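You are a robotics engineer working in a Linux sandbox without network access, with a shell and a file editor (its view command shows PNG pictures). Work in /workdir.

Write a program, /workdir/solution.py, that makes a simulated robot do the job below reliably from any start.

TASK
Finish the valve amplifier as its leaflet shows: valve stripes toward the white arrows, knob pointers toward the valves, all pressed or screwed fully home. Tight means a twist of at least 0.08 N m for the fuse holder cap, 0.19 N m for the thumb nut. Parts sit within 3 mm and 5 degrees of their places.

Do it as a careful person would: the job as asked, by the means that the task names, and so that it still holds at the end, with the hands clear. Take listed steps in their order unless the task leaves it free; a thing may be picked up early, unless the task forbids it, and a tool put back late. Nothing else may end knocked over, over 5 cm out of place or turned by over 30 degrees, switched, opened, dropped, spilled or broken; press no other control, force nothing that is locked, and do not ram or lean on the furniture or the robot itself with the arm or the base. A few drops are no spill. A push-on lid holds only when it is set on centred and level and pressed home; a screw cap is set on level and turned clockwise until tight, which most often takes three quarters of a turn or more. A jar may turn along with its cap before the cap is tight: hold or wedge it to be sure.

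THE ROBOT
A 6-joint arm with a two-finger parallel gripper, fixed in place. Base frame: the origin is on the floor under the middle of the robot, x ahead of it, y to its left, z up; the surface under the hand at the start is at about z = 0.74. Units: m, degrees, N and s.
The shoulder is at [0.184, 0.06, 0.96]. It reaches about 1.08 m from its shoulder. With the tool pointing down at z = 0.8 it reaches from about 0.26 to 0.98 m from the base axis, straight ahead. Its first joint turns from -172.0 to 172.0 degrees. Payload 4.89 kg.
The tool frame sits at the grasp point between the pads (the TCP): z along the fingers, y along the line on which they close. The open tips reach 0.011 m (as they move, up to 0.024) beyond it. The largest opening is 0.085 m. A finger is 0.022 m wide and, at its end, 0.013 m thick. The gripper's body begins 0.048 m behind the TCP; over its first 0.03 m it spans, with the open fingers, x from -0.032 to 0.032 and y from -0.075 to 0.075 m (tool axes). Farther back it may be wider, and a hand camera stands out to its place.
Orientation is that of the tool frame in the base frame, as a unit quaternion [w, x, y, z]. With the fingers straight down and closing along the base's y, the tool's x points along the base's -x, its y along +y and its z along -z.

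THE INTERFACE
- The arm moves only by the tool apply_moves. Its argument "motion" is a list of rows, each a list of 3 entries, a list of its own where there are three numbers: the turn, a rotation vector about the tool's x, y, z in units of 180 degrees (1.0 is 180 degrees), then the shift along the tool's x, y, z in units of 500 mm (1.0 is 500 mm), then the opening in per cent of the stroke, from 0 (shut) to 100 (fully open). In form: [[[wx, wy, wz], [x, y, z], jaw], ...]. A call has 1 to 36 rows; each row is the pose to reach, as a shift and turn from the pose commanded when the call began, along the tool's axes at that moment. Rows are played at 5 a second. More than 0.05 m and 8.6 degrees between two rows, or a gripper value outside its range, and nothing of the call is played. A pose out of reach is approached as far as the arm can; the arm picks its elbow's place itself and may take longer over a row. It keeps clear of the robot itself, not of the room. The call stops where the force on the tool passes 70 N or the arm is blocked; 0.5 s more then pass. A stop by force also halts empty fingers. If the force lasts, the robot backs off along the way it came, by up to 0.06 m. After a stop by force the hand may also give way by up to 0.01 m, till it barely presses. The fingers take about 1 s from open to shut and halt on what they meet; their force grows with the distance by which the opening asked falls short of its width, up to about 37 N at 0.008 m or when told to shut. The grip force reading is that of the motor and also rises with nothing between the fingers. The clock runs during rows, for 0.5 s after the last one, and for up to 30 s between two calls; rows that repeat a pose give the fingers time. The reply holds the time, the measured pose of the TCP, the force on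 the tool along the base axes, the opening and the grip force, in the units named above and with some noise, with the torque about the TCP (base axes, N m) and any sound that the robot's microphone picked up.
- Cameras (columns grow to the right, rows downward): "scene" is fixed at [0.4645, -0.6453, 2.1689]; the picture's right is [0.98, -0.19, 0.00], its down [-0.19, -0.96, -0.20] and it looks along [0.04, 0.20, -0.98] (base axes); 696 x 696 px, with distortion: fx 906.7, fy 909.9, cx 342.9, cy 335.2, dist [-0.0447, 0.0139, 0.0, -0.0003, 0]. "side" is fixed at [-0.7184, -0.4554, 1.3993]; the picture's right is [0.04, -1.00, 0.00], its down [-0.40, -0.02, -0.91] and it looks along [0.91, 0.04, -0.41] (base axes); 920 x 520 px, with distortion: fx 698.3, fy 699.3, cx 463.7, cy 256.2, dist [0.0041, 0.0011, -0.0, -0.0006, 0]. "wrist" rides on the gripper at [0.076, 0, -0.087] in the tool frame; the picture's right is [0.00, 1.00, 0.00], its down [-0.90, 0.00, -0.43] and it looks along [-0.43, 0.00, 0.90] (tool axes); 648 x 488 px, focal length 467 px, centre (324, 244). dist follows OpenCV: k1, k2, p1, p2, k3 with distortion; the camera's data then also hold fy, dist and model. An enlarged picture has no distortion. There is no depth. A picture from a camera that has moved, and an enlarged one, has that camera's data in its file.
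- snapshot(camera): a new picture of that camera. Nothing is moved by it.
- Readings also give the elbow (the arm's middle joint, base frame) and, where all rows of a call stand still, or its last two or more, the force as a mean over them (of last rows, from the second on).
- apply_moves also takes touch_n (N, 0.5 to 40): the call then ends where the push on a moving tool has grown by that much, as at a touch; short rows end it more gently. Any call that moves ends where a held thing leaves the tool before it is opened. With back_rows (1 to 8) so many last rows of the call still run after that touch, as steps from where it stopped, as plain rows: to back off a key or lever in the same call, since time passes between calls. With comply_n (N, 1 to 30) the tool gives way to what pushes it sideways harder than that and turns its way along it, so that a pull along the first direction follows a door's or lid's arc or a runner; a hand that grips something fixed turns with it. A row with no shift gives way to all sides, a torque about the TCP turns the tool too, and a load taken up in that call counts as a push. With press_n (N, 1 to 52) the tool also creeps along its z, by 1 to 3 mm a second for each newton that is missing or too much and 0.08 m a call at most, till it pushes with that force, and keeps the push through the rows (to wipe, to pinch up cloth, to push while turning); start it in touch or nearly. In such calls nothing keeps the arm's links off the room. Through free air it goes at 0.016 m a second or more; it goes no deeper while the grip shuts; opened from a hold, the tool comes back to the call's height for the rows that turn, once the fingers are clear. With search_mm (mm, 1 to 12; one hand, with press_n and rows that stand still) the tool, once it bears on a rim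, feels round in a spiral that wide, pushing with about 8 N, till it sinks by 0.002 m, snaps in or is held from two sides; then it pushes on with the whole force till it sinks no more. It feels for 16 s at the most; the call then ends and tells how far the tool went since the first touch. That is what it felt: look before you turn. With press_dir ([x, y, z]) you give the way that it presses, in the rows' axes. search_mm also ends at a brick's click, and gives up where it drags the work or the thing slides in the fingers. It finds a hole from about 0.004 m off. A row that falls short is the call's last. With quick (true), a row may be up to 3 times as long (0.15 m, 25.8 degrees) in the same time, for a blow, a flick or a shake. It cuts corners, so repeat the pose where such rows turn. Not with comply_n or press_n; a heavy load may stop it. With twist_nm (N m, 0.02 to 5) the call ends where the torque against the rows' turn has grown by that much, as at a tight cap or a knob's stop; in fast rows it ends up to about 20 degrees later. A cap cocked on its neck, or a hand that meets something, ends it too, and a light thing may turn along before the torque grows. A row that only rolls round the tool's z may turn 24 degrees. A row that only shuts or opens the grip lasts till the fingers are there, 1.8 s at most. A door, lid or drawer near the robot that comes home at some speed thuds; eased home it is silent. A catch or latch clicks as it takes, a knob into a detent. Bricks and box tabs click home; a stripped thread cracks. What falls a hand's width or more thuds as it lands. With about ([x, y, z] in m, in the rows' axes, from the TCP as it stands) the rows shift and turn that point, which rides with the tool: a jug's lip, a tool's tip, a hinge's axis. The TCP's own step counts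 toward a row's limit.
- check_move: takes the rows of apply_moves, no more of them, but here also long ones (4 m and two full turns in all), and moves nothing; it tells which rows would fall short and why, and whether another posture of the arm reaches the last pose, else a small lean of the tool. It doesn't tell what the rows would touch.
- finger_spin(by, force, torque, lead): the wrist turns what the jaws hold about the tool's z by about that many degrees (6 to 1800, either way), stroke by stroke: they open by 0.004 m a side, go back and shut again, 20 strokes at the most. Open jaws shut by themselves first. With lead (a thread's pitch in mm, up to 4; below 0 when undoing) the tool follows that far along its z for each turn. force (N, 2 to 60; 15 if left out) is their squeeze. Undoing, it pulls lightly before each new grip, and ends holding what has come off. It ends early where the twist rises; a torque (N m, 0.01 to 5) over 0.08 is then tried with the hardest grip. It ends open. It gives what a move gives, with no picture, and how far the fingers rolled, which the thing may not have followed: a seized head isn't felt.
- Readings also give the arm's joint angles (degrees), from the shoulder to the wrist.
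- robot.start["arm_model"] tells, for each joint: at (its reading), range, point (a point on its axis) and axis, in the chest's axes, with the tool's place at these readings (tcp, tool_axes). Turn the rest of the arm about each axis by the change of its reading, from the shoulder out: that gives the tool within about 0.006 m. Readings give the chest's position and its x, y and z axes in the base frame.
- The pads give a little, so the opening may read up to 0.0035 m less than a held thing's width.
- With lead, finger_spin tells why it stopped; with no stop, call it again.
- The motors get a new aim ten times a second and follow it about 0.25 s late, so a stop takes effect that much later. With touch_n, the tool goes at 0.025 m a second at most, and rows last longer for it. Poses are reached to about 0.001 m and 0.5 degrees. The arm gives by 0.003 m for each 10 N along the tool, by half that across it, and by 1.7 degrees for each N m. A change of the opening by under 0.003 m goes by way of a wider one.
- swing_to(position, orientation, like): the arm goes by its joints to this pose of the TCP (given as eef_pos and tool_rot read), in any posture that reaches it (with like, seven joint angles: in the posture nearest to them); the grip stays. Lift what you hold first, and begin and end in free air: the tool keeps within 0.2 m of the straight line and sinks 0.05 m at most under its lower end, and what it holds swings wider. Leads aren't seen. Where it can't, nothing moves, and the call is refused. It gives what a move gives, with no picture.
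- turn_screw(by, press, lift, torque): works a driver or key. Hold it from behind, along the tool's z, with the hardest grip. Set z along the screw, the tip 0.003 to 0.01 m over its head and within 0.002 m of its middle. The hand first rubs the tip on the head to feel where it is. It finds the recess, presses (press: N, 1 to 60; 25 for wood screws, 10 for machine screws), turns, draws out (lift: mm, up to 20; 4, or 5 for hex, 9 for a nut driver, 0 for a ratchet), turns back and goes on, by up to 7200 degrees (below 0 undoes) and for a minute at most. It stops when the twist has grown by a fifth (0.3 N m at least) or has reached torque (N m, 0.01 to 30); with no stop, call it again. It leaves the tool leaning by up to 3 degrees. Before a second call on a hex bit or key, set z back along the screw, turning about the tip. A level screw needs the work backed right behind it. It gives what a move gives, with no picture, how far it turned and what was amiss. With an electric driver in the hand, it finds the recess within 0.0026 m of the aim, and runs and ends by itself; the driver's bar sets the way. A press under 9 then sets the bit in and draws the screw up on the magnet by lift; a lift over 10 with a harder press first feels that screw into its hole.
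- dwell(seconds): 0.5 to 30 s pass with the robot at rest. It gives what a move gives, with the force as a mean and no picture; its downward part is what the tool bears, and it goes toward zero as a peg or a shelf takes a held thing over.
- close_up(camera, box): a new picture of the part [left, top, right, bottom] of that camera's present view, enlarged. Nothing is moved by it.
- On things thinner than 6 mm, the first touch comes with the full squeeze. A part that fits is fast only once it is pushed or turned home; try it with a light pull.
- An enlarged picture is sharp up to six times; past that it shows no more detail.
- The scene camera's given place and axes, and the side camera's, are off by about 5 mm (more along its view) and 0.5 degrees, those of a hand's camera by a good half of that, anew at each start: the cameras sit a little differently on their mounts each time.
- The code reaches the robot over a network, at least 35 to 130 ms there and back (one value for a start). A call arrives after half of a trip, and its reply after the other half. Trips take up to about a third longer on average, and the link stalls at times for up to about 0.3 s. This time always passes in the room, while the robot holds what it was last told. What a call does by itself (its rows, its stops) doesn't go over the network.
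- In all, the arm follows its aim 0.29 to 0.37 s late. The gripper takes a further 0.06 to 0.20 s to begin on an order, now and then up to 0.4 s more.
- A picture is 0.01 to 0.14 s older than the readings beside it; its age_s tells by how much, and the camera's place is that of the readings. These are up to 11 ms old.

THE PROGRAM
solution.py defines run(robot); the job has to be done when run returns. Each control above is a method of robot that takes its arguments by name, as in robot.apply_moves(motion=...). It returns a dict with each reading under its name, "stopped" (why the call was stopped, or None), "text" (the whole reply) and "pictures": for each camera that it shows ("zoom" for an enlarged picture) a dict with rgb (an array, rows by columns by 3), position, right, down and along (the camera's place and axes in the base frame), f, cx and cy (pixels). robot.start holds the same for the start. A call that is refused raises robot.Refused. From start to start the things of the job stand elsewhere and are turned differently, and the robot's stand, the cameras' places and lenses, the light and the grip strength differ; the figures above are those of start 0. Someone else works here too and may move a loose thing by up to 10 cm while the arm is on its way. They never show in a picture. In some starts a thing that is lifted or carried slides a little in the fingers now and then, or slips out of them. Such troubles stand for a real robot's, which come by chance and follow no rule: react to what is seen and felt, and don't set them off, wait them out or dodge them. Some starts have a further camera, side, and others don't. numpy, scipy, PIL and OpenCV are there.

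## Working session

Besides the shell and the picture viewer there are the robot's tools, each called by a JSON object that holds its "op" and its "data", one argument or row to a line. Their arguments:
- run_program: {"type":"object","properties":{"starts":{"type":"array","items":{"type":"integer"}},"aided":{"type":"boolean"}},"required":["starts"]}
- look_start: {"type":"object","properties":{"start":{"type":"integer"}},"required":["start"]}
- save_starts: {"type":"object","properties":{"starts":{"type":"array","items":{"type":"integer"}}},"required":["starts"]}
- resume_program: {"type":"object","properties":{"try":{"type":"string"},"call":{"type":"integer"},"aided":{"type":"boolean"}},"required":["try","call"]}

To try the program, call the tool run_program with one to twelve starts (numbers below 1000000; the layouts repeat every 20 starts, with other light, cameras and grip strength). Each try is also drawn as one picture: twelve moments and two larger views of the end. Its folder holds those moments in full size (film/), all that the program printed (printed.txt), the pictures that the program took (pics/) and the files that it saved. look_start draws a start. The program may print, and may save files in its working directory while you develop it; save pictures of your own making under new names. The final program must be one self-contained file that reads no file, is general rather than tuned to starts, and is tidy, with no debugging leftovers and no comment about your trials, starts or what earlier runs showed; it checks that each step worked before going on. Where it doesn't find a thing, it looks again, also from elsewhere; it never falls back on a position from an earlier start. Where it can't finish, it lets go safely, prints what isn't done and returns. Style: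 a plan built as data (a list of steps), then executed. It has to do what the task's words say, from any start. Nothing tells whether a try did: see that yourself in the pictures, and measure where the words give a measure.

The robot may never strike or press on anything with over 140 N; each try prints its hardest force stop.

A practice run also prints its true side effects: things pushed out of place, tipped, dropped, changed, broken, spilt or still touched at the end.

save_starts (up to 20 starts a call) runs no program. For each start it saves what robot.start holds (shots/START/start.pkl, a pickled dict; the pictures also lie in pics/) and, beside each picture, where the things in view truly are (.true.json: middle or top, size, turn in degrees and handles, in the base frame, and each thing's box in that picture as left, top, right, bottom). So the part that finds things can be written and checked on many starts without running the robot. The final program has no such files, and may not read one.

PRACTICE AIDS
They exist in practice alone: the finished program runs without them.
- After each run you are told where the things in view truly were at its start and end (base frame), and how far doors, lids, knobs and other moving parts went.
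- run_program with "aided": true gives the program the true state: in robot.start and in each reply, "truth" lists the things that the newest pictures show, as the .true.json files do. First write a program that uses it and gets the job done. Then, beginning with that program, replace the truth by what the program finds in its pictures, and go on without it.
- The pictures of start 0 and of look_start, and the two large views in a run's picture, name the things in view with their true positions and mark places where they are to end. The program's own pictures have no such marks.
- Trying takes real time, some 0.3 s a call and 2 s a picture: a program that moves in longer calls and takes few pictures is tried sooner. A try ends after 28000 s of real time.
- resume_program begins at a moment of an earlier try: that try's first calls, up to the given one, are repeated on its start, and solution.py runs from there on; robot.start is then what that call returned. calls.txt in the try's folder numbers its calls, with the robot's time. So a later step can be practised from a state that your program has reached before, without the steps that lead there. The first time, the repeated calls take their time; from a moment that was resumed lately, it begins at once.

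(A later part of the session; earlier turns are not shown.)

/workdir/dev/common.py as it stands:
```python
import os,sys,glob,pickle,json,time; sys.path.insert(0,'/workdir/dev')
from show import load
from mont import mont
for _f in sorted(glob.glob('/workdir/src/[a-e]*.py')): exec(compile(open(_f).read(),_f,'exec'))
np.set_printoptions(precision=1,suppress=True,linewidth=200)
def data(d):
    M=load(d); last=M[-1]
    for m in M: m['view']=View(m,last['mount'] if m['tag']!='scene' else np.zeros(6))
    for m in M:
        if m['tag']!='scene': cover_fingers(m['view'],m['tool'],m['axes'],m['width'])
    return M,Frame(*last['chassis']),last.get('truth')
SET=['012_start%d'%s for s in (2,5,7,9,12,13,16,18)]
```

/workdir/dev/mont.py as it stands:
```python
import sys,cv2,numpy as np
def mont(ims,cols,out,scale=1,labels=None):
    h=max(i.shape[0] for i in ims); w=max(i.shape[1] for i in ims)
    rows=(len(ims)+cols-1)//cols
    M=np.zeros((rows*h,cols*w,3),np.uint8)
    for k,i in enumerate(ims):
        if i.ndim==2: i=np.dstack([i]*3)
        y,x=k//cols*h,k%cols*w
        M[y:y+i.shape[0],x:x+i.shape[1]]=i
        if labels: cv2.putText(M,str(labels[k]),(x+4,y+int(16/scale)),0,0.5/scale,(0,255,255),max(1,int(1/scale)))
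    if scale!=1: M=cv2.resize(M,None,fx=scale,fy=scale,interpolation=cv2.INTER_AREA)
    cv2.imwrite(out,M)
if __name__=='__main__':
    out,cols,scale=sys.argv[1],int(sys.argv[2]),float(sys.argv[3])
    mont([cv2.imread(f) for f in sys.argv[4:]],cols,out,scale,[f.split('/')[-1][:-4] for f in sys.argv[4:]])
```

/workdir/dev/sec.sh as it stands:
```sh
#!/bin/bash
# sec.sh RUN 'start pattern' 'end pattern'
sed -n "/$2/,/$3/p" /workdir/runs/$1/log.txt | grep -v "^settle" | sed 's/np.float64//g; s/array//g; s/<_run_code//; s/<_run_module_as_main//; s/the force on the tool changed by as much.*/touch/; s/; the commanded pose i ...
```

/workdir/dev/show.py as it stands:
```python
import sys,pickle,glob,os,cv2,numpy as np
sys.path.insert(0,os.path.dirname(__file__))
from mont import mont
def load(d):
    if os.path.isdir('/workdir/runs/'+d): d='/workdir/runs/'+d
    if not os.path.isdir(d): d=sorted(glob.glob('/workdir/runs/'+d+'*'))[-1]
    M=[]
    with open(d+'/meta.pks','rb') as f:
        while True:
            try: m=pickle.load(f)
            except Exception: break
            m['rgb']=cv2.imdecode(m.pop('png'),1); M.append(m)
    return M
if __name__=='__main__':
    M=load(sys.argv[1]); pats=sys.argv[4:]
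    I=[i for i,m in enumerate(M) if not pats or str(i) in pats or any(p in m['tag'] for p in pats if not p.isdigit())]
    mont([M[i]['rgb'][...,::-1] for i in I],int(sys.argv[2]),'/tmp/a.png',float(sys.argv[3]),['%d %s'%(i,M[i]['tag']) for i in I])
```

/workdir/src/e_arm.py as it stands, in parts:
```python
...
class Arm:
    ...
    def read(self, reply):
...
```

{"op": "run_program", "data": {
  "starts": [0,1,4,10],
  "aided": true
}}

```text
start 0: the program ran to its end; ended at 1895 s after 906 calls; force stops 0; side effects: amp guard on the floor; picture: runs/016_start0/film.png
truly, at the start (base frame, m): amplifier chassis middle [0.527, -0.407, 0.841], turned -147.0 degrees; fuse middle [0.571, -0.081, 0.76], turned -133.0 degrees; valve guard middle [0.802, -0.134, 0.747], turned -41.0 degrees; short preamp valve middle [0.608, -0.117, 0.785], turned -118.0 degrees; valve shield can middle [0.42, -0.634, 0.782], turned -123.0 degrees; short preamp valve middle [0.69, -0.194, 0.785], turned -153.0 degrees; valve shield can middle [0.386, -0.705, 0.782], turned -139.0 degrees; tall power valve middle [0.649, -0.155, 0.796], turned -158.0 degrees; tall power valve middle [0.771, -0.271, 0.796], turned -123.0 degrees; bulbous rectifier valve middle [0.73, -0.232, 0.802], turned -103.0 degrees; pointer knob middle [0.305, -0.351, 0.749], turned -106.0 degrees; pointer knob middle [0.233, -0.644, 0.749], turned -138.0 degrees; pointer knob middle [0.232, -0.424, 0.749], turned -108.0 degrees; pointer knob middle [0.201, -0.57, 0.749], turned -71.0 degrees; lamp jewel middle [0.288, -0.406, 0.75], turned -127.0 degrees; fuse holder cap middle [0.292, -0.609, 0.755], turned -100.0 degrees
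truly, at the end (base frame, m): amplifier chassis middle [0.527, -0.407, 0.841], turned -147.0 degrees; fuse middle [0.38, -0.429, 0.821], turned -94.0 degrees; valve guard middle [0.234, 0.275, 0.007], turned 119.0 degrees; short preamp valve middle [0.611, -0.346, 0.842], turned -143.0 degrees; valve shield can middle [0.42, -0.634, 0.782], turned -123.0 degrees; short preamp valve middle [0.692, -0.194, 0.785], turned -153.0 degrees; valve shield can middle [0.611, -0.346, 0.844], turned -46.0 degrees; tall power valve middle [0.524, -0.403, 0.853], turned -144.0 degrees; tall power valve middle [0.773, -0.271, 0.796], turned -123.0 degrees; bulbous rectifier valve middle [0.437, -0.46, 0.859], turned -142.0 degrees; pointer knob middle [0.305, -0.351, 0.749], turned -106.0 degrees; pointer knob middle [0.558, -0.313, 0.815], turned -146.0 degrees; pointer knob middle [0.232, -0.424, 0.749], turned -108.0 degrees; pointer knob middle [0.602, -0.284, 0.815], turned -148.0 degrees; lamp jewel middle [0.424, -0.401, 0.812], turned -109.0 degrees; fuse holder cap middle [0.38, -0.43, 0.827], turned 133.0 degrees
push_on rectifier valve the rectifier valve does not sit straight in the fingers
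push_on rectifier valve the rectifier valve does not sit straight in the fingers
push_on black knob the black knob is not where it was seen
lay_on valve guard the chassis was not found again
lay_on valve guard the chassis was not found again
slip lay_on valve guard 1223.6

start 1: the program ran to its end; ended at 1584 s after 738 calls; force stops 0; side effects: none; picture: runs/016_start1/film.png
truly, at the start (base frame, m): amplifier chassis middle [0.479, -0.37, 0.841], turned -128.0 degrees; fuse middle [0.565, -0.114, 0.76], turned -133.0 degrees; valve guard middle [0.808, -0.141, 0.747], turned -49.0 degrees; short preamp valve middle [0.603, -0.15, 0.785], turned -118.0 degrees; valve shield can middle [0.43, -0.686, 0.782], turned -146.0 degrees; short preamp valve middle [0.685, -0.226, 0.785], turned -153.0 degrees; valve shield can middle [0.364, -0.621, 0.782], turned -132.0 degrees; tall power valve middle [0.644, -0.188, 0.796], turned -158.0 degrees; tall power valve middle [0.767, -0.302, 0.796], turned -123.0 degrees; bulbous rectifier valve middle [0.726, -0.264, 0.802], turned -103.0 degrees; pointer knob middle [0.221, -0.425, 0.749], turned -105.0 degrees; pointer knob middle [0.157, -0.521, 0.749], turned -167.0 degrees; pointer knob middle [0.267, -0.531, 0.749], turned -114.0 degrees; pointer knob middle [0.201, -0.488, 0.749], turned -127.0 degrees; lamp jewel middle [0.304, -0.561, 0.75], turned -153.0 degrees; fuse holder cap middle [0.233, -0.629, 0.755], turned -144.0 degrees
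truly, at the end (base frame, m): amplifier chassis middle [0.479, -0.369, 0.841], turned -128.0 degrees; fuse middle [0.347, -0.437, 0.821], turned -86.0 degrees; valve guard middle [0.808, -0.144, 0.747], turned -49.0 degrees; short preamp valve middle [0.539, -0.285, 0.842], turned -129.0 degrees; valve shield can middle [0.539, -0.285, 0.844], turned -56.0 degrees; short preamp valve middle [0.685, -0.226, 0.785], turned -153.0 degrees; valve shield can middle [0.364, -0.621, 0.782], turned -132.0 degrees; tall power valve middle [0.475, -0.366, 0.853], turned -128.0 degrees; tall power valve middle [0.767, -0.302, 0.796], turned -123.0 degrees; bulbous rectifier valve middle [0.411, -0.448, 0.859], turned -125.0 degrees; pointer knob middle [0.51, -0.229, 0.815], turned -129.0 degrees; pointer knob middle [0.157, -0.521, 0.749], turned -167.0 degrees; pointer knob middle [0.478, -0.27, 0.815], turned -128.0 degrees; pointer knob middle [0.201, -0.488, 0.749], turned -127.0 degrees; lamp jewel middle [0.38, -0.396, 0.812], turned -88.0 degrees; fuse holder cap middle [0.347, -0.438, 0.827], turned 84.0 degrees
lay_on valve guard the chassis was not found again
lay_on valve guard the chassis was not found again
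lay_on valve guard the chassis was not found again

start 4: the program ran to its end; ended at 1711 s after 771 calls; force stops 0; side effects: none; picture: runs/016_start4/film.png
truly, at the start (base frame, m): amplifier chassis middle [0.541, -0.396, 0.841], turned -135.0 degrees; fuse middle [0.596, -0.121, 0.76], turned -134.0 degrees; valve guard middle [0.779, -0.186, 0.747], turned -46.0 degrees; short preamp valve middle [0.634, -0.158, 0.785], turned -119.0 degrees; valve shield can middle [0.409, -0.658, 0.782], turned -145.0 degrees; short preamp valve middle [0.714, -0.236, 0.785], turned -154.0 degrees; valve shield can middle [0.396, -0.738, 0.782], turned -101.0 degrees; tall power valve middle [0.674, -0.197, 0.796], turned -159.0 degrees; tall power valve middle [0.794, -0.314, 0.796], turned -124.0 degrees; bulbous rectifier valve middle [0.754, -0.275, 0.802], turned -104.0 degrees; pointer knob middle [0.333, -0.405, 0.749], turned -88.0 degrees; pointer knob middle [0.349, -0.508, 0.749], turned -145.0 degrees; pointer knob middle [0.244, -0.42, 0.749], turned -155.0 degrees; pointer knob middle [0.216, -0.491, 0.749], turned -124.0 degrees; lamp jewel middle [0.287, -0.581, 0.75], turned -160.0 degrees; fuse holder cap middle [0.241, -0.645, 0.755], turned -155.0 degrees
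truly, at the end (base frame, m): amplifier chassis middle [0.541, -0.396, 0.841], turned -135.0 degrees; fuse middle [0.402, -0.447, 0.821], turned -99.0 degrees; valve guard middle [0.779, -0.187, 0.747], turned -47.0 degrees; short preamp valve middle [0.611, -0.319, 0.842], turned -133.0 degrees; valve shield can middle [0.409, -0.658, 0.782], turned -145.0 degrees; short preamp valve middle [0.712, -0.236, 0.785], turned -153.0 degrees; valve shield can middle [0.611, -0.319, 0.844], turned -12.0 degrees; tall power valve middle [0.537, -0.393, 0.853], turned -124.0 degrees; tall power valve middle [0.794, -0.314, 0.796], turned -124.0 degrees; bulbous rectifier valve middle [0.464, -0.466, 0.859], turned -136.0 degrees; pointer knob middle [0.333, -0.405, 0.749], turned -88.0 degrees; pointer knob middle [0.349, -0.508, 0.749], turned -145.0 degrees; pointer knob middle [0.552, -0.297, 0.815], turned -136.0 degrees; pointer knob middle [0.589, -0.26, 0.815], turned -135.0 degrees; lamp jewel middle [0.439, -0.41, 0.812], turned -134.0 degrees; fuse holder cap middle [0.402, -0.448, 0.827], turned 73.0 degrees
push_on rectifier valve the rectifier valve does not sit straight in the fingers
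push_on rectifier valve the rectifier valve does not sit straight in the fingers
lay_on valve guard the chassis was not found again
lay_on valve guard the chassis was not found again
lay_on valve guard the chassis was not found again

start 10: the program ran to its end; ended at 1725 s after 831 calls; force stops 0; side effects: none; picture: runs/016_start10/film.png
truly, at the start (base frame, m): amplifier chassis middle [0.476, -0.328, 0.841], turned -138.0 degrees; fuse middle [0.569, -0.076, 0.76], turned -134.0 degrees; valve guard middle [0.762, -0.097, 0.747], turned -40.0 degrees; short preamp valve middle [0.606, -0.113, 0.785], turned -119.0 degrees; valve shield can middle [0.415, -0.631, 0.782], turned -151.0 degrees; short preamp valve middle [0.687, -0.191, 0.785], turned -154.0 degrees; valve shield can middle [0.281, -0.694, 0.782], turned -157.0 degrees; tall power valve middle [0.646, -0.152, 0.796], turned -159.0 degrees; tall power valve middle [0.767, -0.269, 0.796], turned -124.0 degrees; bulbous rectifier valve middle [0.727, -0.23, 0.802], turned -104.0 degrees; pointer knob middle [0.282, -0.443, 0.749], turned -133.0 degrees; pointer knob middle [0.217, -0.492, 0.749], turned 164.0 degrees; pointer knob middle [0.399, -0.554, 0.749], turned -140.0 degrees; pointer knob middle [0.302, -0.503, 0.749], turned -73.0 degrees; lamp jewel middle [0.465, -0.562, 0.75], turned -134.0 degrees; fuse holder cap middle [0.367, -0.602, 0.755], turned -169.0 degrees
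truly, at the end (base frame, m): amplifier chassis middle [0.476, -0.327, 0.841], turned -138.0 degrees; fuse middle [0.334, -0.372, 0.821], turned -75.0 degrees; valve guard middle [0.763, -0.098, 0.747], turned -40.0 degrees; short preamp valve middle [0.55, -0.254, 0.842], turned -138.0 degrees; valve shield can middle [0.415, -0.631, 0.782], turned -151.0 degrees; short preamp valve middle [0.687, -0.191, 0.785], turned -154.0 degrees; valve shield can middle [0.55, -0.254, 0.844], turned -66.0 degrees; tall power valve middle [0.473, -0.324, 0.853], turned -139.0 degrees; tall power valve middle [0.767, -0.269, 0.796], turned -124.0 degrees; bulbous rectifier valve middle [0.396, -0.394, 0.859], turned -138.0 degrees; pointer knob middle [0.282, -0.443, 0.749], turned -133.0 degrees; pointer knob middle [0.492, -0.229, 0.815], turned -138.0 degrees; pointer knob middle [0.399, -0.554, 0.749], turned -140.0 degrees; pointer knob middle [0.531, -0.194, 0.815], turned -137.0 degrees; lamp jewel middle [0.374, -0.337, 0.812], turned 122.0 degrees; fuse holder cap middle [0.335, -0.372, 0.827], turned 52.0 degrees
push_on rectifier valve the rectifier valve does not sit straight in the fingers
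lay_on valve guard the chassis was not found again
lay_on valve guard the chassis was not found again
lay_on valve guard the chassis was not found again
screw_on thumb nut the thumb nut is not where it was seen
```

```bash
cd /workdir; for s in 0 1; do echo "-- $s"; grep -h "^==\|OFFSET\|lowered\|searched\|pushed\|\* gap\|seated\|TROUBLE\|leaflet\|\* rack\|\* guard" runs/016_start$s/log.txt | sed 's/| truth//' | cut -c1-125 | awk '{printf "%s", ($1=="==")? "\n"$0 : $0}' | sed 's/  \* /; /g; s/heard: //g; s/lowered [a-z ]*/low /g; s/pushed [a-z ]*/push /g; s/gap [a-z ]*/gap /g; s/  */ /g'; echo; done
```

```text
-- 0
; leaflet 2.23 [ -6. 202. 0.] 2.00; rack 0.70; guard 0.84
== push_on short valve; OFFSET [-0.5 3. 0. ]; low 11.83 ; searched [3.5 0.1 4.1] ; push [-0.1 -0.5 -1. ] snap ; gap 0.58 [ 0.2 -0.1 -1.6] 0.01 -121.24 [-0.4 0.5] top 0.8 yaw -143.0 tilt 0
== push_on tall valve; OFFSET [-2.8 -1. 0. ]; low 11.30 ; searched [-0.1 0.2 4.2] ; push [-0.4 0. -0.4] snap ; gap 0.61 [0.7 0.3 4. ] 0.67 2.59 [-0. -1.8] top -3.8 yaw -145.0 tilt 2; gap 0.56 [0.6 0.3 5.3] 0.70 2.65 [ 1.1 -1.8] top -5.1 yaw -145.0 tilt 3; gap 0.57 [0.8 0.4 4.6] 0.68 2.92 [ 0.9 -1.8] top -4.4 yaw -144.0 tilt 3
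== push_on rectifier valve!! TROUBLE the rectifier valve does not sit straight in the fingers; low 0.10 
== push_on rectifier valve!! TROUBLE the rectifier valve does not sit straight in the fingers; low -1.90 
== push_on rectifier valve; low 5.51 ; push [-0.2 -0.7 -0.7] snap ; gap 0.46 [ 1. -0.5 -0.5] 0.02 -12.56 [-0.4 0.2] top 0.7 yaw -142.0 tilt 1
== push_on shield can; OFFSET [ 1.5 -2.6 0. ]; low 9.41 ; searched [ 3.1 -1. -0.7] snap ; gap 0.56 [-0.4 0.6 0.8] 0.00 None [ 0.2 -0.2] top -1.1 yaw -46.0 tilt 0
== push_on red knob; OFFSET [2.3 1.9 0. ]; low 11.57 ; searched [ 2.6 -1.7 -0.2] snap ; gap 0.59 [ 0.5 0.2 -0.3] 0.88 -0.68 [-0.1 0.3] top -0.5 yaw -148.0 tilt 0
== push_on black knob!! TROUBLE the black knob is not where it was seen
== push_on black knob; low -0.39 snap ; gap 0.60 [ 0.3 0.4 -0.2] 1.04 1.16 [-0.5 -0.3] top -0.6 yaw -146.0 tilt 0
== push_on lamp jewel; OFFSET [-2.3 1.9 0. ]; low 7.41 ; push [1.2 0.8 0.7] ; gap 0.63 [0.5 0.7 1.9] 0.00 None [ 0.1 -0.8] top -1.1 yaw -109.0 tilt 0; gap 0.64 [0.2 0.3 0.6] 0.00 None [-0.7 -0.4] top -0.9 yaw -109.0 tilt 0
== push_on fuse; OFFSET [-1.5 -2.6 0. ]; low 17.77 ; searched [-1.8 -1.6 1. ] ; gap 0.51 [ 0.3 0.8 -7.8] 0.00 None [-0.5 -0.8] top 7.5 yaw -97.0 tilt 0
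== screw_on fuse holder cap; OFFSET [ 2.8 -1. 0. ]; low 6.85 ; searched [-2.5 1.8 0.2] ; seated fuse holder cap 1076.50; gap 0.62 [-0.1 -0.3 -0.3] 0.00 None [-0.1 0.4] top 1.2 yaw 133.0 tilt 0
== lay_on valve guard; guard 0.65!! TROUBLE the chassis was not found again
== lay_on valve guard; guard 0.66!! TROUBLE the chassis was not found again
== lay_on valve guard; guard 0.65
== screw_on thumb nut; OFFSET [0.5 3. 0. ]; low 7.27 ; searched [-3. -0.8 -0.2] ; seated thumb nut 2163.60; gap 0.69 [-0.4 0. 0.7] 0.00 None
== screw_on thumb nut; OFFSET [-3. 0. 0.]; low 6.66 ; searched [ 0.2 -1.8 -0.9] ; seated thumb nut 2167.00; gap 0.67 [-0.5 0.4 0.2] 0.00 None
-- 1
; leaflet 2.01 [119.4 262.1 0. ] -13.00; rack 0.79; guard 0.84
== push_on short valve; OFFSET [-0.5 3. 0. ]; low 10.66 ; searched [5.7 0.5 3.6] ; push [ 0.1 -0.1 -0. ] snap ; gap 0.61 [ 0.2 -0. -0.5] 0.18 0.12 [ 0.7 -0.3] top 1.0 yaw -129.0 tilt 0
== push_on tall valve; OFFSET [-2.8 -1. 0. ]; low 8.61 ; searched [-5.7 -1.9 3.4] ; push [0.4 0.2 0. ] snap ; gap 0.65 [-0.9 -1.1 -0.4] 0.89 -2.07 [-0.1 -0.3] top 0.9 yaw -128.0 tilt 2
== push_on rectifier valve; OFFSET [ 1.5 -2.6 0. ]; low 11.96 ; searched [-2.5 -0.4 4.2] ; push [-0.4 -0.4 -0.8] snap ; gap 0.48 [-0. 0. -1.1] 0.00 -13.09 [1. 0.5] top 0.6 yaw -125.0 tilt 1
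== push_on shield can; OFFSET [2.3 1.9 0. ]; low 10.09 ; searched [-0.1 2.8 0.2] snap ; gap 0.58 [ 0.4 -0.3 -0. ] 0.00 None [-0.5 -0. ] top -0.0 yaw -56.0 tilt 0
== push_on red knob; OFFSET [-2.3 1.9 0. ]; low 11.56 ; searched [0. 3.3 0.1] snap ; gap 0.63 [-0.3 -0.2 -0.3] 1.22 -0.91 [0.1 0.3] top -0.3 yaw -129.0 tilt 0
== push_on black knob; OFFSET [-1.5 -2.6 0. ]; low 11.03 ; searched [-1.8 -1.9 -1. ] snap ; gap 0.67 [-0.1 -0.2 -0.4] 1.24 0.63 [-0.1 0.3] top -0.1 yaw -128.0 tilt 0
== push_on lamp jewel; OFFSET [ 2.8 -1. 0. ]; low 7.29 ; push [ 2.1 -1.2 -0.5] snap ; gap 0.63 [ 0. 0.1 -0. ] 0.00 None [ 0.3 -0.1] top 0.0 yaw -88.0 tilt 0
== push_on fuse; OFFSET [0.5 3. 0. ]; low 16.69 ; searched [ 0.1 3. -0.7] ; gap 0.46 [-0. -0.4 -0.8] 0.00 None [0. 0.2] top 0.8 yaw -102.0 tilt 0
== screw_on fuse holder cap; OFFSET [-3. 0. 0.]; low 7.38 ; searched [3. 1.1 0.7] ; seated fuse holder cap 1082.20; gap 0.65 [ 0. 0.5 -0.2] 0.00 None [ 0. -0.7] top 1.2 yaw 84.0 tilt 0
== lay_on valve guard; guard 0.75!! TROUBLE the chassis was not found again
== lay_on valve guard; guard 0.75!! TROUBLE the chassis was not found again
== lay_on valve guard; guard 0.77!! TROUBLE the chassis was not found again
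== screw_on thumb nut; OFFSET [ 0.5 -3. 0. ]; low 7.33 ; searched [ 2.3 2.2 -0.2] ; seated thumb nut 2167.60; gap 0.71 [0.1 0. 0.2] 0.00 None
== screw_on thumb nut; OFFSET [2.8 1. 0. ]; low 7.77 ; searched [-1.3 2.4 -0.2] ; seated thumb nut 2152.00; gap 0.69 [-0.1 0. 0.4] 0.00 None
```

```bash
cd /workdir; for s in 0 1 4 10; do echo "-- $s";  grep -h "profile\|\* twist\|seated\|hold rect\|chassis anew" runs/016_start$s/log.txt | cut -c1-150; done; grep -h "^search" runs/016_start1/log.txt | cut -c1-330 | head -5
```

```text
-- 0
  * hold rectifier valve 0.32 [ -0.3  -0.  -66.2] [ 0.6 -0.   0. ] | truth [0.1 1.1] top -0.3 yaw -104.0 tilt 0
  * hold rectifier valve 0.39 [ -0.5  -0.  -65.8] [ 0.3  0.  -0. ] | truth [0.7 0.6] top 0.7 yaw -104.0 tilt 2
  * hold rectifier valve 0.27 [ -0.2   0.  -65.8] [ 0.  -0.   2.9] | truth [-0.1 -0.6] top -1.1 yaw -149.0 tilt 1
  * hold rectifier valve 0.40 [ -0.2   0.  -67. ] [ 0.1 -0.  -0. ] | truth [-0.   0.7] top 0.7 yaw -105.0 tilt 1
  * hold rectifier valve 0.39 [ -0.1  -0.  -67. ] [-0.   0.  -0.1] | truth [ 1.4 -0.1] top 0.8 yaw -142.0 tilt 1
  * seated fuse holder cap 1076.50
  * chassis anew 0.09 [314.1  30.9   0. ] -99.43
  * chassis anew 0.12 [36.8 10.5  0. ] 4.05
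  * chassis anew 0.10 [-7.6 -8.4  0. ] -5.78
  * chassis anew 0.16 [308.7  28.    0. ] -99.66
  * chassis anew 0.12 [39.   5.8  0. ] 2.54
  * chassis anew 0.10 [-4.8 -6.8  0. ] -5.10
  * chassis anew 0.26 [ 0.3 -0.5  0. ] -0.11
  * chassis anew 0.12 [48.6  2.4  0. ] 1.35
  * seated thumb nut 2163.60
  * profile 36.50 [10 12 14  6  6  2  3 -2  3 20 17 24 15 28 14 26 27 28 35 49 40 40 38 32]
  * twist 2 ['0.20: -0.01 STOP 1 -0.09', '0.25: -0.03 STOP 1 -0.03', '0.30: 0.01 STOP 22 -0.15'] False
  * twist 6 ['0.20: 0.02 STOP 1 -0.15', '0.25: 0.01 STOP 1 -0.04', '0.30: -0.02 STOP 23 -0.07'] False
  * twist 20 ['0.20: 0.00 STOP 1 -0.12', '0.25: 0.03 STOP 4 -0.18', '0.30: -0.02 STOP 26 0.09'] False
  * seated thumb nut 2167.00
  * profile 36.70 [23 26 25 27 27 33 34 31 26 22 23 16  8 11  5  4 -7  2 11 28 45 53 43 36]
  * twist 2 ['0.20: -0.11 STOP 3 -0.17', '0.25: 0.03 STOP 0 0.07', '0.30: -0.03 STOP 1 -0.15'] False
  * twist 6 ['0.20: -0.04 STOP 4 -0.21', '0.25: 0.06 STOP 1 0.03', '0.30: 0.03 STOP 2 -0.12'] False
  * twist 20 ['0.20: -0.04 STOP 6 0.14', '0.25: 0.10 STOP 2 -0.01', '0.30: -0.02 STOP 30 -0.01'] False
-- 1
  * hold rectifier valve 0.36 [  0.2  -0.  -67.1] [ 0.3 -0.   0. ] | truth [0.9 0.4] top -0.0 yaw -103.0 tilt 0
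  * hold rectifier valve 0.42 [  0.6  -0.  -67.1] [-0.4 -0.  -0.2] | truth [0.8 0.1] top -0.2 yaw -121.0 tilt 0
  * seated fuse holder cap 1082.20
  * chassis anew 0.10 [ -58.9 -200.8    0. ] 176.34
  * chassis anew 0.08 [ 198.1 -116.4    0. ] -151.09
  * chassis anew 0.07 [ -68.8 -181.7    0. ] 151.03
  * chassis anew 0.08 [ -44.6 -192.1    0. ] 179.68
  * chassis anew 0.09 [ 196.7 -115.9    0. ] -150.53
  * chassis anew 0.07 [ -71.4 -181.1    0. ] 151.00
  * chassis anew 0.10 [ -56.  -183.1    0. ] 179.82
  * chassis anew 0.09 [ 197.2 -115.6    0. ] -150.38
  * chassis anew 0.08 [ -72.1 -179.     0. ] 151.07
  * seated thumb nut 2167.60
  * profile 41.20 [26 27 28 25 30 38 41 32 33 25 24 13 16  9 10  2 -5 -1 14 26 45 54 46 42]
  * twist 2 ['0.20: -0.06 STOP 3 -0.21', '0.25: 0.06 STOP 0 0.07', '0.30: 0.02 STOP 1 -0.14'] False
  * twist 6 ['0.20: -0.02 STOP 3 -0.18', '0.25: 0.05 STOP 1 0.07', '0.30: 0.01 STOP 1 -0.15'] False
  * twist 20 ['0.20: -0.05 STOP 4 -0.20', '0.25: 0.06 STOP 0 0.00', '0.30: -0.01 STOP 5 -0.16'] False
  * seated thumb nut 2152.00
  * profile 41.90 [ 1 13 25 27 27 26 23 28 43 55 39 39 33 33 30 22 21 20 13  6  6  0 -6 -1]
  * twist 2 ['0.20: -0.01 STOP 15 -0.17', '0.25: -0.04 STOP 8 -0.22', '0.30: 0.04 STOP 2 -0.14'] False
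  * twist 6 ['0.20: -0.01 STOP 15 -0.22', '0.25: 0.00 STOP 8 -0.14', '0.30: 0.00 STOP 2 -0.15'] False
  * twist 20 ['0.20: -0.01 STOP 17 -0.05', '0.25: 0.01 STOP 9 -0.11', '0.30: 0.01 STOP 3 -0.04'] False
-- 4
  * hold rectifier valve 0.29 [ -0.2  -0.  -66.1] [ 0.2  0.  -0. ] | truth [ 1.2 -0.1] top -0.2 yaw -105.0 tilt 0
  * hold rectifier valve 0.29 [  0.4   0.  -66.9] [-0.5 -0.   0. ] | truth [ 1.4 -0.3] top -0.2 yaw -105.0 tilt 0
  * hold rectifier valve 0.42 [  0.1   0.  -66.3] [0.4 0.  0. ] | truth [1.  0.2] top 0.8 yaw -105.0 tilt 1
  * hold rectifier valve 0.42 [  0.5   0.  -66.3] [-0.  -0.   0.4] | truth [ 0.7 -0.3] top -0.2 yaw -131.0 tilt 1
  * seated fuse holder cap 1083.70
  * chassis anew 0.19 [-3.9  0.3  0. ] -0.02
  * chassis anew 0.21 [-0.3 -0.3  0. ] 0.01
  * chassis anew 0.06 [ -81.1 -184.6    0. ] 152.80
  * chassis anew 0.26 [-1.5  0.3  0. ] -0.19
  * chassis anew 0.20 [-0.7  0.1  0. ] 0.02
  * chassis anew 0.07 [ -84.1 -187.1    0. ] 150.38
  * chassis anew 0.25 [-1.6  0.2  0. ] -0.10
  * chassis anew 0.20 [-0.5  0.1  0. ] 0.09
  * chassis anew 0.06 [ -82.2 -183.1    0. ] 152.83
  * seated thumb nut 2163.10
  * profile 20.40 [ 9  6  7  2 -1 11  8  9 14 17 20 14 22 25 25 27 24 23 26 24 24 24 23 22]
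  * twist 2 ['0.20: 0.00 STOP 1 -0.18', '0.25: -0.03 STOP 30 -0.18', '0.30: 0.01 STOP 24 -0.11'] False
  * twist 6 ['0.20: -0.03 STOP 1 -0.13', '0.25: 0.03 STOP 32 0.06', '0.30: -0.05 STOP 27 -0.03'] False
  * twist 20 ['0.20: 0.01 STOP 2 -0.02', '0.25: -0.01 STOP 69 0.00', '0.30: 0.03 free 70 0.11'] False
  * seated thumb nut 2158.00
  * profile 20.90 [21 25 23 24 27 31 33 22 24 17 13 17 15 11 12  7  7  8 -6 -3  2 11 25 34]
  * twist 2 ['0.20: -0.03 STOP 8 -0.21', '0.25: -0.02 STOP 2 -0.20', '0.30: 0.00 STOP 33 -0.05'] False
  * twist 6 ['0.20: -0.02 STOP 10 -0.11', '0.25: -0.04 STOP 2 -0.16', '0.30: 0.04 STOP 70 0.02'] False
  * twist 20 ['0.20: 0.05 STOP 14 0.00', '0.25: -0.04 STOP 4 0.04', '0.30: 0.02 free 70 0.33'] False
-- 10
  * hold rectifier valve 0.46 [ -0.6  -0.  -66.3] [-0.1  0.  -0. ] | truth [0.3 0.1] top 0.2 yaw -104.0 tilt 0
  * hold rectifier valve 0.31 [ -0.7   0.  -66.3] [-0.  -0.   0.8] | truth [ 0.5 -1.4] top -3.2 yaw -138.0 tilt 1
  * hold rectifier valve 0.46 [  0.2  -0.  -67.2] [-0.2 -0.   0. ] | truth [0.6 0.2] top 0.2 yaw -107.0 tilt 1
  * hold rectifier valve 0.41 [ -0.1  -0.  -67.2] [-0. -0. -0.] | truth [ 1.2 -0. ] top 1.2 yaw -136.0 tilt 1
  * seated fuse holder cap 1075.30
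  * chassis anew 0.04 [308.1   8.9   0. ] -100.76
  * chassis anew 0.20 [ 0.1 -0.2  0. ] 0.04
  * chassis anew 0.18 [188.7  47.7   0. ] 28.33
  * chassis anew 0.04 [307.8   8.6   0. ] -100.56
  * chassis anew 0.18 [ 0.1 -0.1  0. ] -0.03
  * chassis anew 0.17 [184.5  45.4   0. ] 28.20
  * chassis anew 0.04 [308.4   8.8   0. ] -100.67
  * chassis anew 0.22 [-0.1 -0.3  0. ] -0.04
  * chassis anew 0.15 [186.3  45.    0. ] 24.92
  * seated thumb nut 2163.60
  * profile 21.90 [12 13  9  2  7  1  2  5 12 17 22 19 24 21 22 20 22 27 30 28 30 25 27 19]
  * twist 2 ['0.20: 0.00 STOP 1 -0.22', '0.25: 0.00 STOP 1 -0.07', '0.30: -0.01 STOP 24 -0.15'] False
  * twist 6 ['0.20: 0.01 STOP 1 -0.13', '0.25: 0.03 STOP 3 -0.02', '0.30: 0.04 STOP 27 0.00'] False
  * twist 20 ['0.20: 0.01 STOP 2 -0.12', '0.25: 0.02 STOP 35 -0.05', '0.30: -0.02 free 70 0.25'] False
  * seated thumb nut 2150.60
  * profile 21.70 [11 10  8  5 10  6  1 -2 14 18 16 13 24 19 20 26 24 24 28 28 36 24 25 26]
  * twist 2 ['0.20: -0.02 STOP 1 -0.24', '0.25: 0.00 STOP 1 -0.04', '0.30: -0.01 STOP 25 -0.16'] False
  * twist 6 ['0.20: -0.04 STOP 2 -0.19', '0.25: 0.02 STOP 2 -0.09', '0.30: -0.04 STOP 26 0.00'] False
  * twist 20 ['0.20: -0.05 STOP 2 -0.13', '0.25: 0.02 STOP 4 -0.05', '0.30: -0.01 free 70 0.23'] False
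search<lower<set_on t 125.7 [-105.5    2.1  132.3] h -60.9 F [1.3 2.8 2.6] Tz 0.04 w 28.1 42.0 ['the tool went since the first touch: [0.0038, 0.0002, -0.0065]', 'stopped in row 2: it sank and bears again, or is held from two sides; the commanded pose is now the measured one']
search<lower<set_on t 178.7 [  4.1  -0.2 149.2] h -0.7 F [-1.5 -0.5  0.6] Tz 0.01 w 32.1 41.8 ['the tool went since the first touch: [-0.0057, -0.0014, -0.004]', 'stopped in row 2: it sank and bears again, or is held from two sides; the commanded pose is now the measured one']
search<lower<set_on t 229.3 [103.2  -0.3 148. ] h -61.3 F [ 0.6 -1.2  0.3] Tz -0.01 w 39.6 42.4 ['the tool went since the first touch: [-0.003, -0.0003, -0.0081]', 'stopped in row 2: it sank and bears again, or is held from two sides; the commanded pose is now the measured one']
search<lower<set_on t 286.4 [-103.7    0.1  135.5] h 90.1 F [-0.5  0.1  0.4] Tz -0.03 w 37.3 41.3 ['the tool went since the first touch: [-0.0002, 0.0025, -0.0098]', 'heard: snap', 'stopped in row 2: it sank and bears again, or is held from two sides; the commanded pose is now the measured one']
search<lower<set_on t 339.7 [-130.2  -57.4   99. ] h -15.2 F [0.4 0.7 0.1] Tz 0.0 w 23.5 41.4 ['the tool went since the first touch: [-0.0003, 0.004, -0.0117]', 'heard: snap', 'stopped in row 2: it sank and bears again, or is held from two sides; the commanded pose is now the measured one']
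```

```bash
cd /workdir; dev/sec.sh 016_start4 "== push_on tall" "== push_on rect" 190 | grep -v "^travel\|^move\|picture"; dev/sec.sh 016_start0 "== push_on short" "== push_on tall" 190 | grep "mark\|hold\|way\|room"; grep -B7 -A3 "SLIP" runs/016_start0/log.txt | cut -c1-200; grep -n "picture" runs/016_start4/log.txt | sed -n 24,30p
```

```text
== push_on tall valve
  * inspect tall valve 0.60 [ 2.  -1.9  0. ] | truth [ 0.1 -0.5] top -0.2 yaw -159.0 tilt 0
  * mark 0.78 110.46 109.33
  * way 18.37 -24.45
  * inspect tall valve 0.63 [-0.  -0.3  0. ] | truth [ 0.1 -0.2] top -0.2 yaw -159.0 tilt 0
  * mark 0.96 110.57 110.46
feel<close_on<grasp t 141.6 [-234.5  -41.7   89.5] h -24.4 F [ 0.2 -0.6 -0.3] Tz 0.0 w 43.7 0.1 
set_jaw<close_on<grasp t 143.2 [-234.5  -41.8   89.7] h -24.4 F [ 0.5  0.5 -0.1] Tz 0.01 w 32.0 20.4 
  * hold tall valve 0.62 [ -0.2  -0.  -69.7] [-0.3  0.  -0. ] | truth [-0.3 -0.6] top -0.2 yaw -159.0 tilt 0
  * mark 1.07 -179.91 -179.95
  * panel 0.72 [-0.2  0.3  0. ]
  * hold tall valve 0.67 [ -0.5   0.  -69.7] [0.  0.  0.3] | truth [ 0.  -0.3] top -0.1 yaw -135.0 tilt 0
  * mark 0.74 -179.23 -179.91
  * room [34.5] -0.77
feel<lower<set_on t 160.0 [ -0.1   0.6 154.4] h -0.7 F [-0.3  0.3 -1.7] Tz 0.02 w 32.0 20.9 ["stopped in row 12: touch
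feel<lower<set_on t 161.4 [ -0.5   0.7 154.6] h -0.7 F [1.2 0.1 0.2] Tz 0.0 w 32.0 20.5 ["stopped in row 4: touch
  * lowered tall valve 8.72 
search<lower<set_on t 179.3 [  2.    3.8 146.1] h -1.2 F [2.9 3.5 7.5] Tz -0.05 w 31.2 20.6 ['the tool went since the first touch: [0.0007, -0.0038, -0.0056]']
  * searched [ 0.9 -3.7  0.2] 
feel<push_on t 182.7 [  1.5   4.4 142. ] h -1.2 F [-0.4  5.4 23.2] Tz -0.05 w 31.2 20.8 ['heard: snap']
  * pushed tall valve [ 0.8 -0.1 -3.9] heard: snap 
set_jaw<let_go<push_on t 185.4 [  1.1   4.1 142.1] h -1.2 F [ 0.   0.2 -0.6] Tz 0.02 w 44.5 0.1 
  * gap tall valve 0.61 [-0.3 -0.3  3.9] 0.88 10.09 | truth [ 0.7 -1.4] top -3.6 yaw -124.0 tilt 2
set_jaw<press<push_on t 193.3 [  0.4  -0.  208.6] h -1.2 F [-0.1  0.1 -0.2] Tz -0.03 w 0.2 16.1 
feel<press<push_on t 201.3 [  0.3  -0.1 185.7] h -1.2 F [-2.9  3.9 25.9] Tz 0.01 w 0.2 10.7 
feel<press<push_on t 202.4 [  0.6  -0.4 185.7] h -1.1 F [-1.3  3.3 30.5] Tz 0.07 w 0.2 10.9 
set_jaw<press<push_on t 207.5 [  2.2   3.7 195.8] h -1.2 F [0.  0.6 0.4] Tz 0.0 w 44.1 0.0 
  * gap tall valve 0.58 [-0.2 -0.2  4.2] 0.87 10.21 | truth [ 0.5 -1.5] top -2.9 yaw -124.0 tilt 3
set_jaw<press<push_on t 211.7 [  0.5   0.2 208.9] h -1.2 F [ 0.2 -0.4  0.4] Tz 0.02 w 0.2 17.0 
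feel<press<push_on t 219.7 [  0.7  -0.  185.8] h -1.2 F [-1.6  2.2 25.4] Tz 0.01 w 0.2 11.1 
feel<press<push_on t 220.9 [  0.7   0.4 185.8] h -1.2 F [-2.8  3.9 30.4] Tz 0.01 w 0.2 11.4 
set_jaw<press<push_on t 226.2 [  2.    4.6 200.6] h -1.2 F [-0.1  0.4  0. ] Tz -0.02 w 44.5 0.1 
  * gap tall valve 0.54 [-0.4 -0.4  5.3] 0.87 10.25 | truth [ 1.8 -2.3] top -4.0 yaw -124.0 tilt 3
set_jaw<press<push_on t 230.2 [  1.    0.1 208.2] h -1.2 F [-0.4 -0.3 -0.7] Tz 0.03 w 0.0 15.9 
feel<press<push_on t 238.1 [  0.9   0.5 185.9] h -1.2 F [-1.3  1.4 25.5] Tz -0.02 w 0.0 11.1 
feel<press<push_on t 239.3 [  0.9   0.6 185.9] h -1.2 F [-1.4  3.1 30.3] Tz -0.01 w 0.0 11.4 
set_jaw<press<push_on t 244.6 [  2.3   3.4 205.1] h -1.2 F [0.3 0.  0.1] Tz -0.04 w 44.0 0.1 
== push_on rectifier valve
  * mark 0.80 151.84 152.07
  * way 3.42 -31.48
  * mark 0.22 151.19 151.84
  # picture 18 look_at<measure_hold<grasp<take
  * hold short valve 0.45 [ -0.6  -0.  -52. ] [-0. -0.  0.] | truth [0.2 0.2] top -0.3 yaw -118.0 tilt 0
  * mark 0.60 -128.08 -120.75
  # picture 20 look_at<measure_hold<follow_slide<_off
  * hold short valve 0.53 [ -0.6  -0.  -52. ] [ 0.   0.  -0.3] | truth [0.4 0.4] top 0.7 yaw -139.0 tilt 0
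  * mark 0.45 -123.32 -128.08
  * room [2.4] -56.68
  * panel 0.31 [ 0.5 -0.5  0. ]
  * chassis anew 0.26 [ 0.3 -0.5  0. ] -0.11
travel<go<see t 1214.3 [ 34.9   1.9 364.4] h 29.9 F [ 0.3  0.5 -2.1] Tz -0.01 w 54.3 36.9 
  # picture 101 see<see_from<check_chassis<set_on
  * panel 0.39 [ 0.3 -0.   0. ]
  * chassis anew 0.12 [48.6  2.4  0. ] 1.35
travel<go<see t 1223.6 [-11.    0.4 363.4] h -9.8 F [0.  0.5 0. ] Tz 0.04 w 13.2 0.8 ['heard: thud', 'stopped in row 8: the held thing left the tool; the commanded pose is now the measured one']
!! SLIP lay_on valve guard
set_jaw t 1225.4 [-10.2   1.2 363. ] h -9.5 F [-0.2  0.3  0.2] Tz 0.01 w 60.0 0.0 ['heard: thud, thud']
move t 1228.2 [-10.2   1.  392.8] h -9.5 F [ 0.2  0.  -0.3] Tz 0.01 w 60.0 0.1 
== screw_on thumb nut
93:  # picture 23 look_at<inspect<grasp<take
100:  # picture 24 look_at<measure_hold<grasp<take
105:  # picture 25 check_chassis<set_on<push_on
108:  # picture 26 look_at<measure_hold<follow_slide<_off
124:  # picture 27 look_at<gap<push_on
132:  # picture 28 look_at<gap<push_on
140:  # picture 29 look_at<gap<push_on
```

```bash
cd /workdir; for s in 4 10; do echo "-- $s"; grep -h "^==\|lowered\|searched\|pushed\|\* gap\|\* room" runs/016_start$s/log.txt | sed 's/| truth.*top/ top/' | cut -c1-125 | awk '{printf "%s", ($1=="==")? "\n"$0 : $0}' | sed 's/  \* /; /g; s/heard: //g; s/lowered [a-z ]*/low /g; s/pushed [a-z ]*/push /g; s/gap [a-z ]*/gap /g; s/  */ /g' | grep -v "lay_on"; echo; done; python3 - <<'E'
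exec(open('/workdir/dev/common.py').read())
ims=[];tags=[]
for s in (0,1,4,10):
    M=load('016_start%d'%s)
    i=[i for i,m in enumerate(M) if 'screw_on' in m['tag']][0]-1
    ims.append(M[i]['rgb'][...,::-1]); tags.append('%d %d'%(s,i))
mont(ims,4,'/tmp/a.png',0.65,tags)
E
```

```text
-- 4

== push_on short valve; room [2.9] -57.85; low 7.40 ; push [-0.1 -0.2 -1.1] snap ; gap 0.64 [ 0.1 -0. -0.2] 0.31 1.39 top -0.5 yaw -133.0 tilt 0
== push_on tall valve; room [34.5] -0.77; low 8.72 ; searched [ 0.9 -3.7 0.2] ; push [ 0.8 -0.1 -3.9] snap ; gap 0.61 [-0.3 -0.3 3.9] 0.88 10.09 top -3.6 yaw -124.0 tilt 2; gap 0.58 [-0.2 -0.2 4.2] 0.87 10.21 top -2.9 yaw -124.0 tilt 3; gap 0.54 [-0.4 -0.4 5.3] 0.87 10.25 top -4.0 yaw -124.0 tilt 3
== push_on rectifier valve; low -0.00 
== push_on rectifier valve; low -0.20 
== push_on rectifier valve; room [8.3] -63.85; low 8.06 ; searched [-0.4 3. -0.5] ; push [-0.2 -2.2 -4.6] snap ; gap 0.48 [-0. 0. -1.] 0.30 -0.21 top 0.3 yaw -136.0 tilt 0
== push_on shield can; room [9.] 90.00; low 0.23 snap ; gap 0.55 [-0.1 0.1 0.6] 0.00 None top -0.8 yaw -12.0 tilt 0
== push_on red knob; room [5.6] -14.47; low 9.94 ; searched [ 0.1 -0.8 -0.3] snap ; gap 0.60 [-0. -0. -0.2] 1.16 0.45 top -0.6 yaw -135.0 tilt 0
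== push_on black knob; room [6.9] 14.54; low -0.01 snap ; gap 0.63 [-0.1 -0.2 -0.2] 1.12 -0.35 top -0.5 yaw -136.0 tilt 0
== push_on lamp jewel; room [0.2] 25.00; low 0.23 snap ; gap 0.63 [-0.1 -0.2 0.7] 0.00 None top -0.9 yaw -134.0 tilt 0
== push_on fuse; room [9.] 35.00; low 0.19 ; gap 0.55 [ 0. 0.1 -8.6] 0.00 None top 8.4 yaw -99.0 tilt 0
== screw_on fuse holder cap; room [3.4] -132.50; low 0.50 ; gap 0.64 [-0. -0.2 -0.4] 0.00 None top 1.3 yaw 73.0 tilt 0
== screw_on thumb nut; room [52.5] 170.00; low 0.56 ; gap 0.71 [ 0.1 -0.1 0.1] 0.00 None
== screw_on thumb nut; room [24.] 142.50; low 0.25 ; gap 0.69 [ 0.1 -0.3 -0.2] 0.00 None

-- 10

== push_on short valve; room [3.4] -60.49; low 7.38 ; push [ 0.2 -0.1 -0.4] snap ; gap 0.61 [ 0.1 -0. 0.1] 0.22 -0.59 top -0.4 yaw -138.0 tilt 1
== push_on tall valve; room [34.5] -1.50; low 7.61 ; push [ 0.4 -0.5 -0.8] snap ; gap 0.68 [-0.3 -0.2 1.3] 0.82 -1.56 top -0.6 yaw -139.0 tilt 1
== push_on rectifier valve; low 3.40 
== push_on rectifier valve; room [8.2] -63.56; low 8.07 ; searched [-3.1 -2. 0.4] ; push [ 0.6 -0.1 -1.7] snap ; gap 0.40 [-0.3 0.1 6.2] 0.29 -4.09 top -4.5 yaw -138.0 tilt 3; gap 0.40 [-0.2 0.1 6.6] 0.28 -3.70 top -4.9 yaw -138.0 tilt 3; gap 0.40 [-0.4 0.2 6.6] 0.30 -4.38 top -4.9 yaw -138.0 tilt 3
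== push_on shield can; room [9.] 90.00; low 0.00 snap ; gap 0.52 [-0.1 0.1 0.6] 0.00 None top -0.4 yaw -66.0 tilt 0
== push_on red knob; room [4.9] -13.68; low 9.59 ; searched [ 0.1 0.4 -0.1] snap ; gap 0.63 [ 0.2 0.1 -0.4] 1.13 0.19 top 0.1 yaw -137.0 tilt 0
== push_on black knob; room [7.] 14.44; low -0.45 snap ; gap 0.60 [0.1 0.2 0. ] 1.19 -0.25 top -0.3 yaw -138.0 tilt 0
== push_on lamp jewel; room [0.2] 25.00; low 0.75 snap ; gap 0.63 [0. 0. 0.4] 0.00 None top -0.2 yaw 122.0 tilt 0
== push_on fuse; room [9.] 35.00; low -0.32 ; gap 0.50 [ 0. 0.2 -7.7] 0.00 None top 7.9 yaw -75.0 tilt 0
== screw_on fuse holder cap; room [3.4] -132.50; low 0.88 ; gap 0.65 [ 0. 0. -0.5] 0.00 None top 1.8 yaw 52.0 tilt 0
== screw_on thumb nut; room [52.5] 175.00; low -0.27 ; gap 0.69 [-0.1 0.1 0.4] 0.00 None
== screw_on thumb nut
== screw_on thumb nut; room [24.] 142.50; low -0.38 ; gap 0.69 [ 0. -0. -0.1] 0.00 None
```

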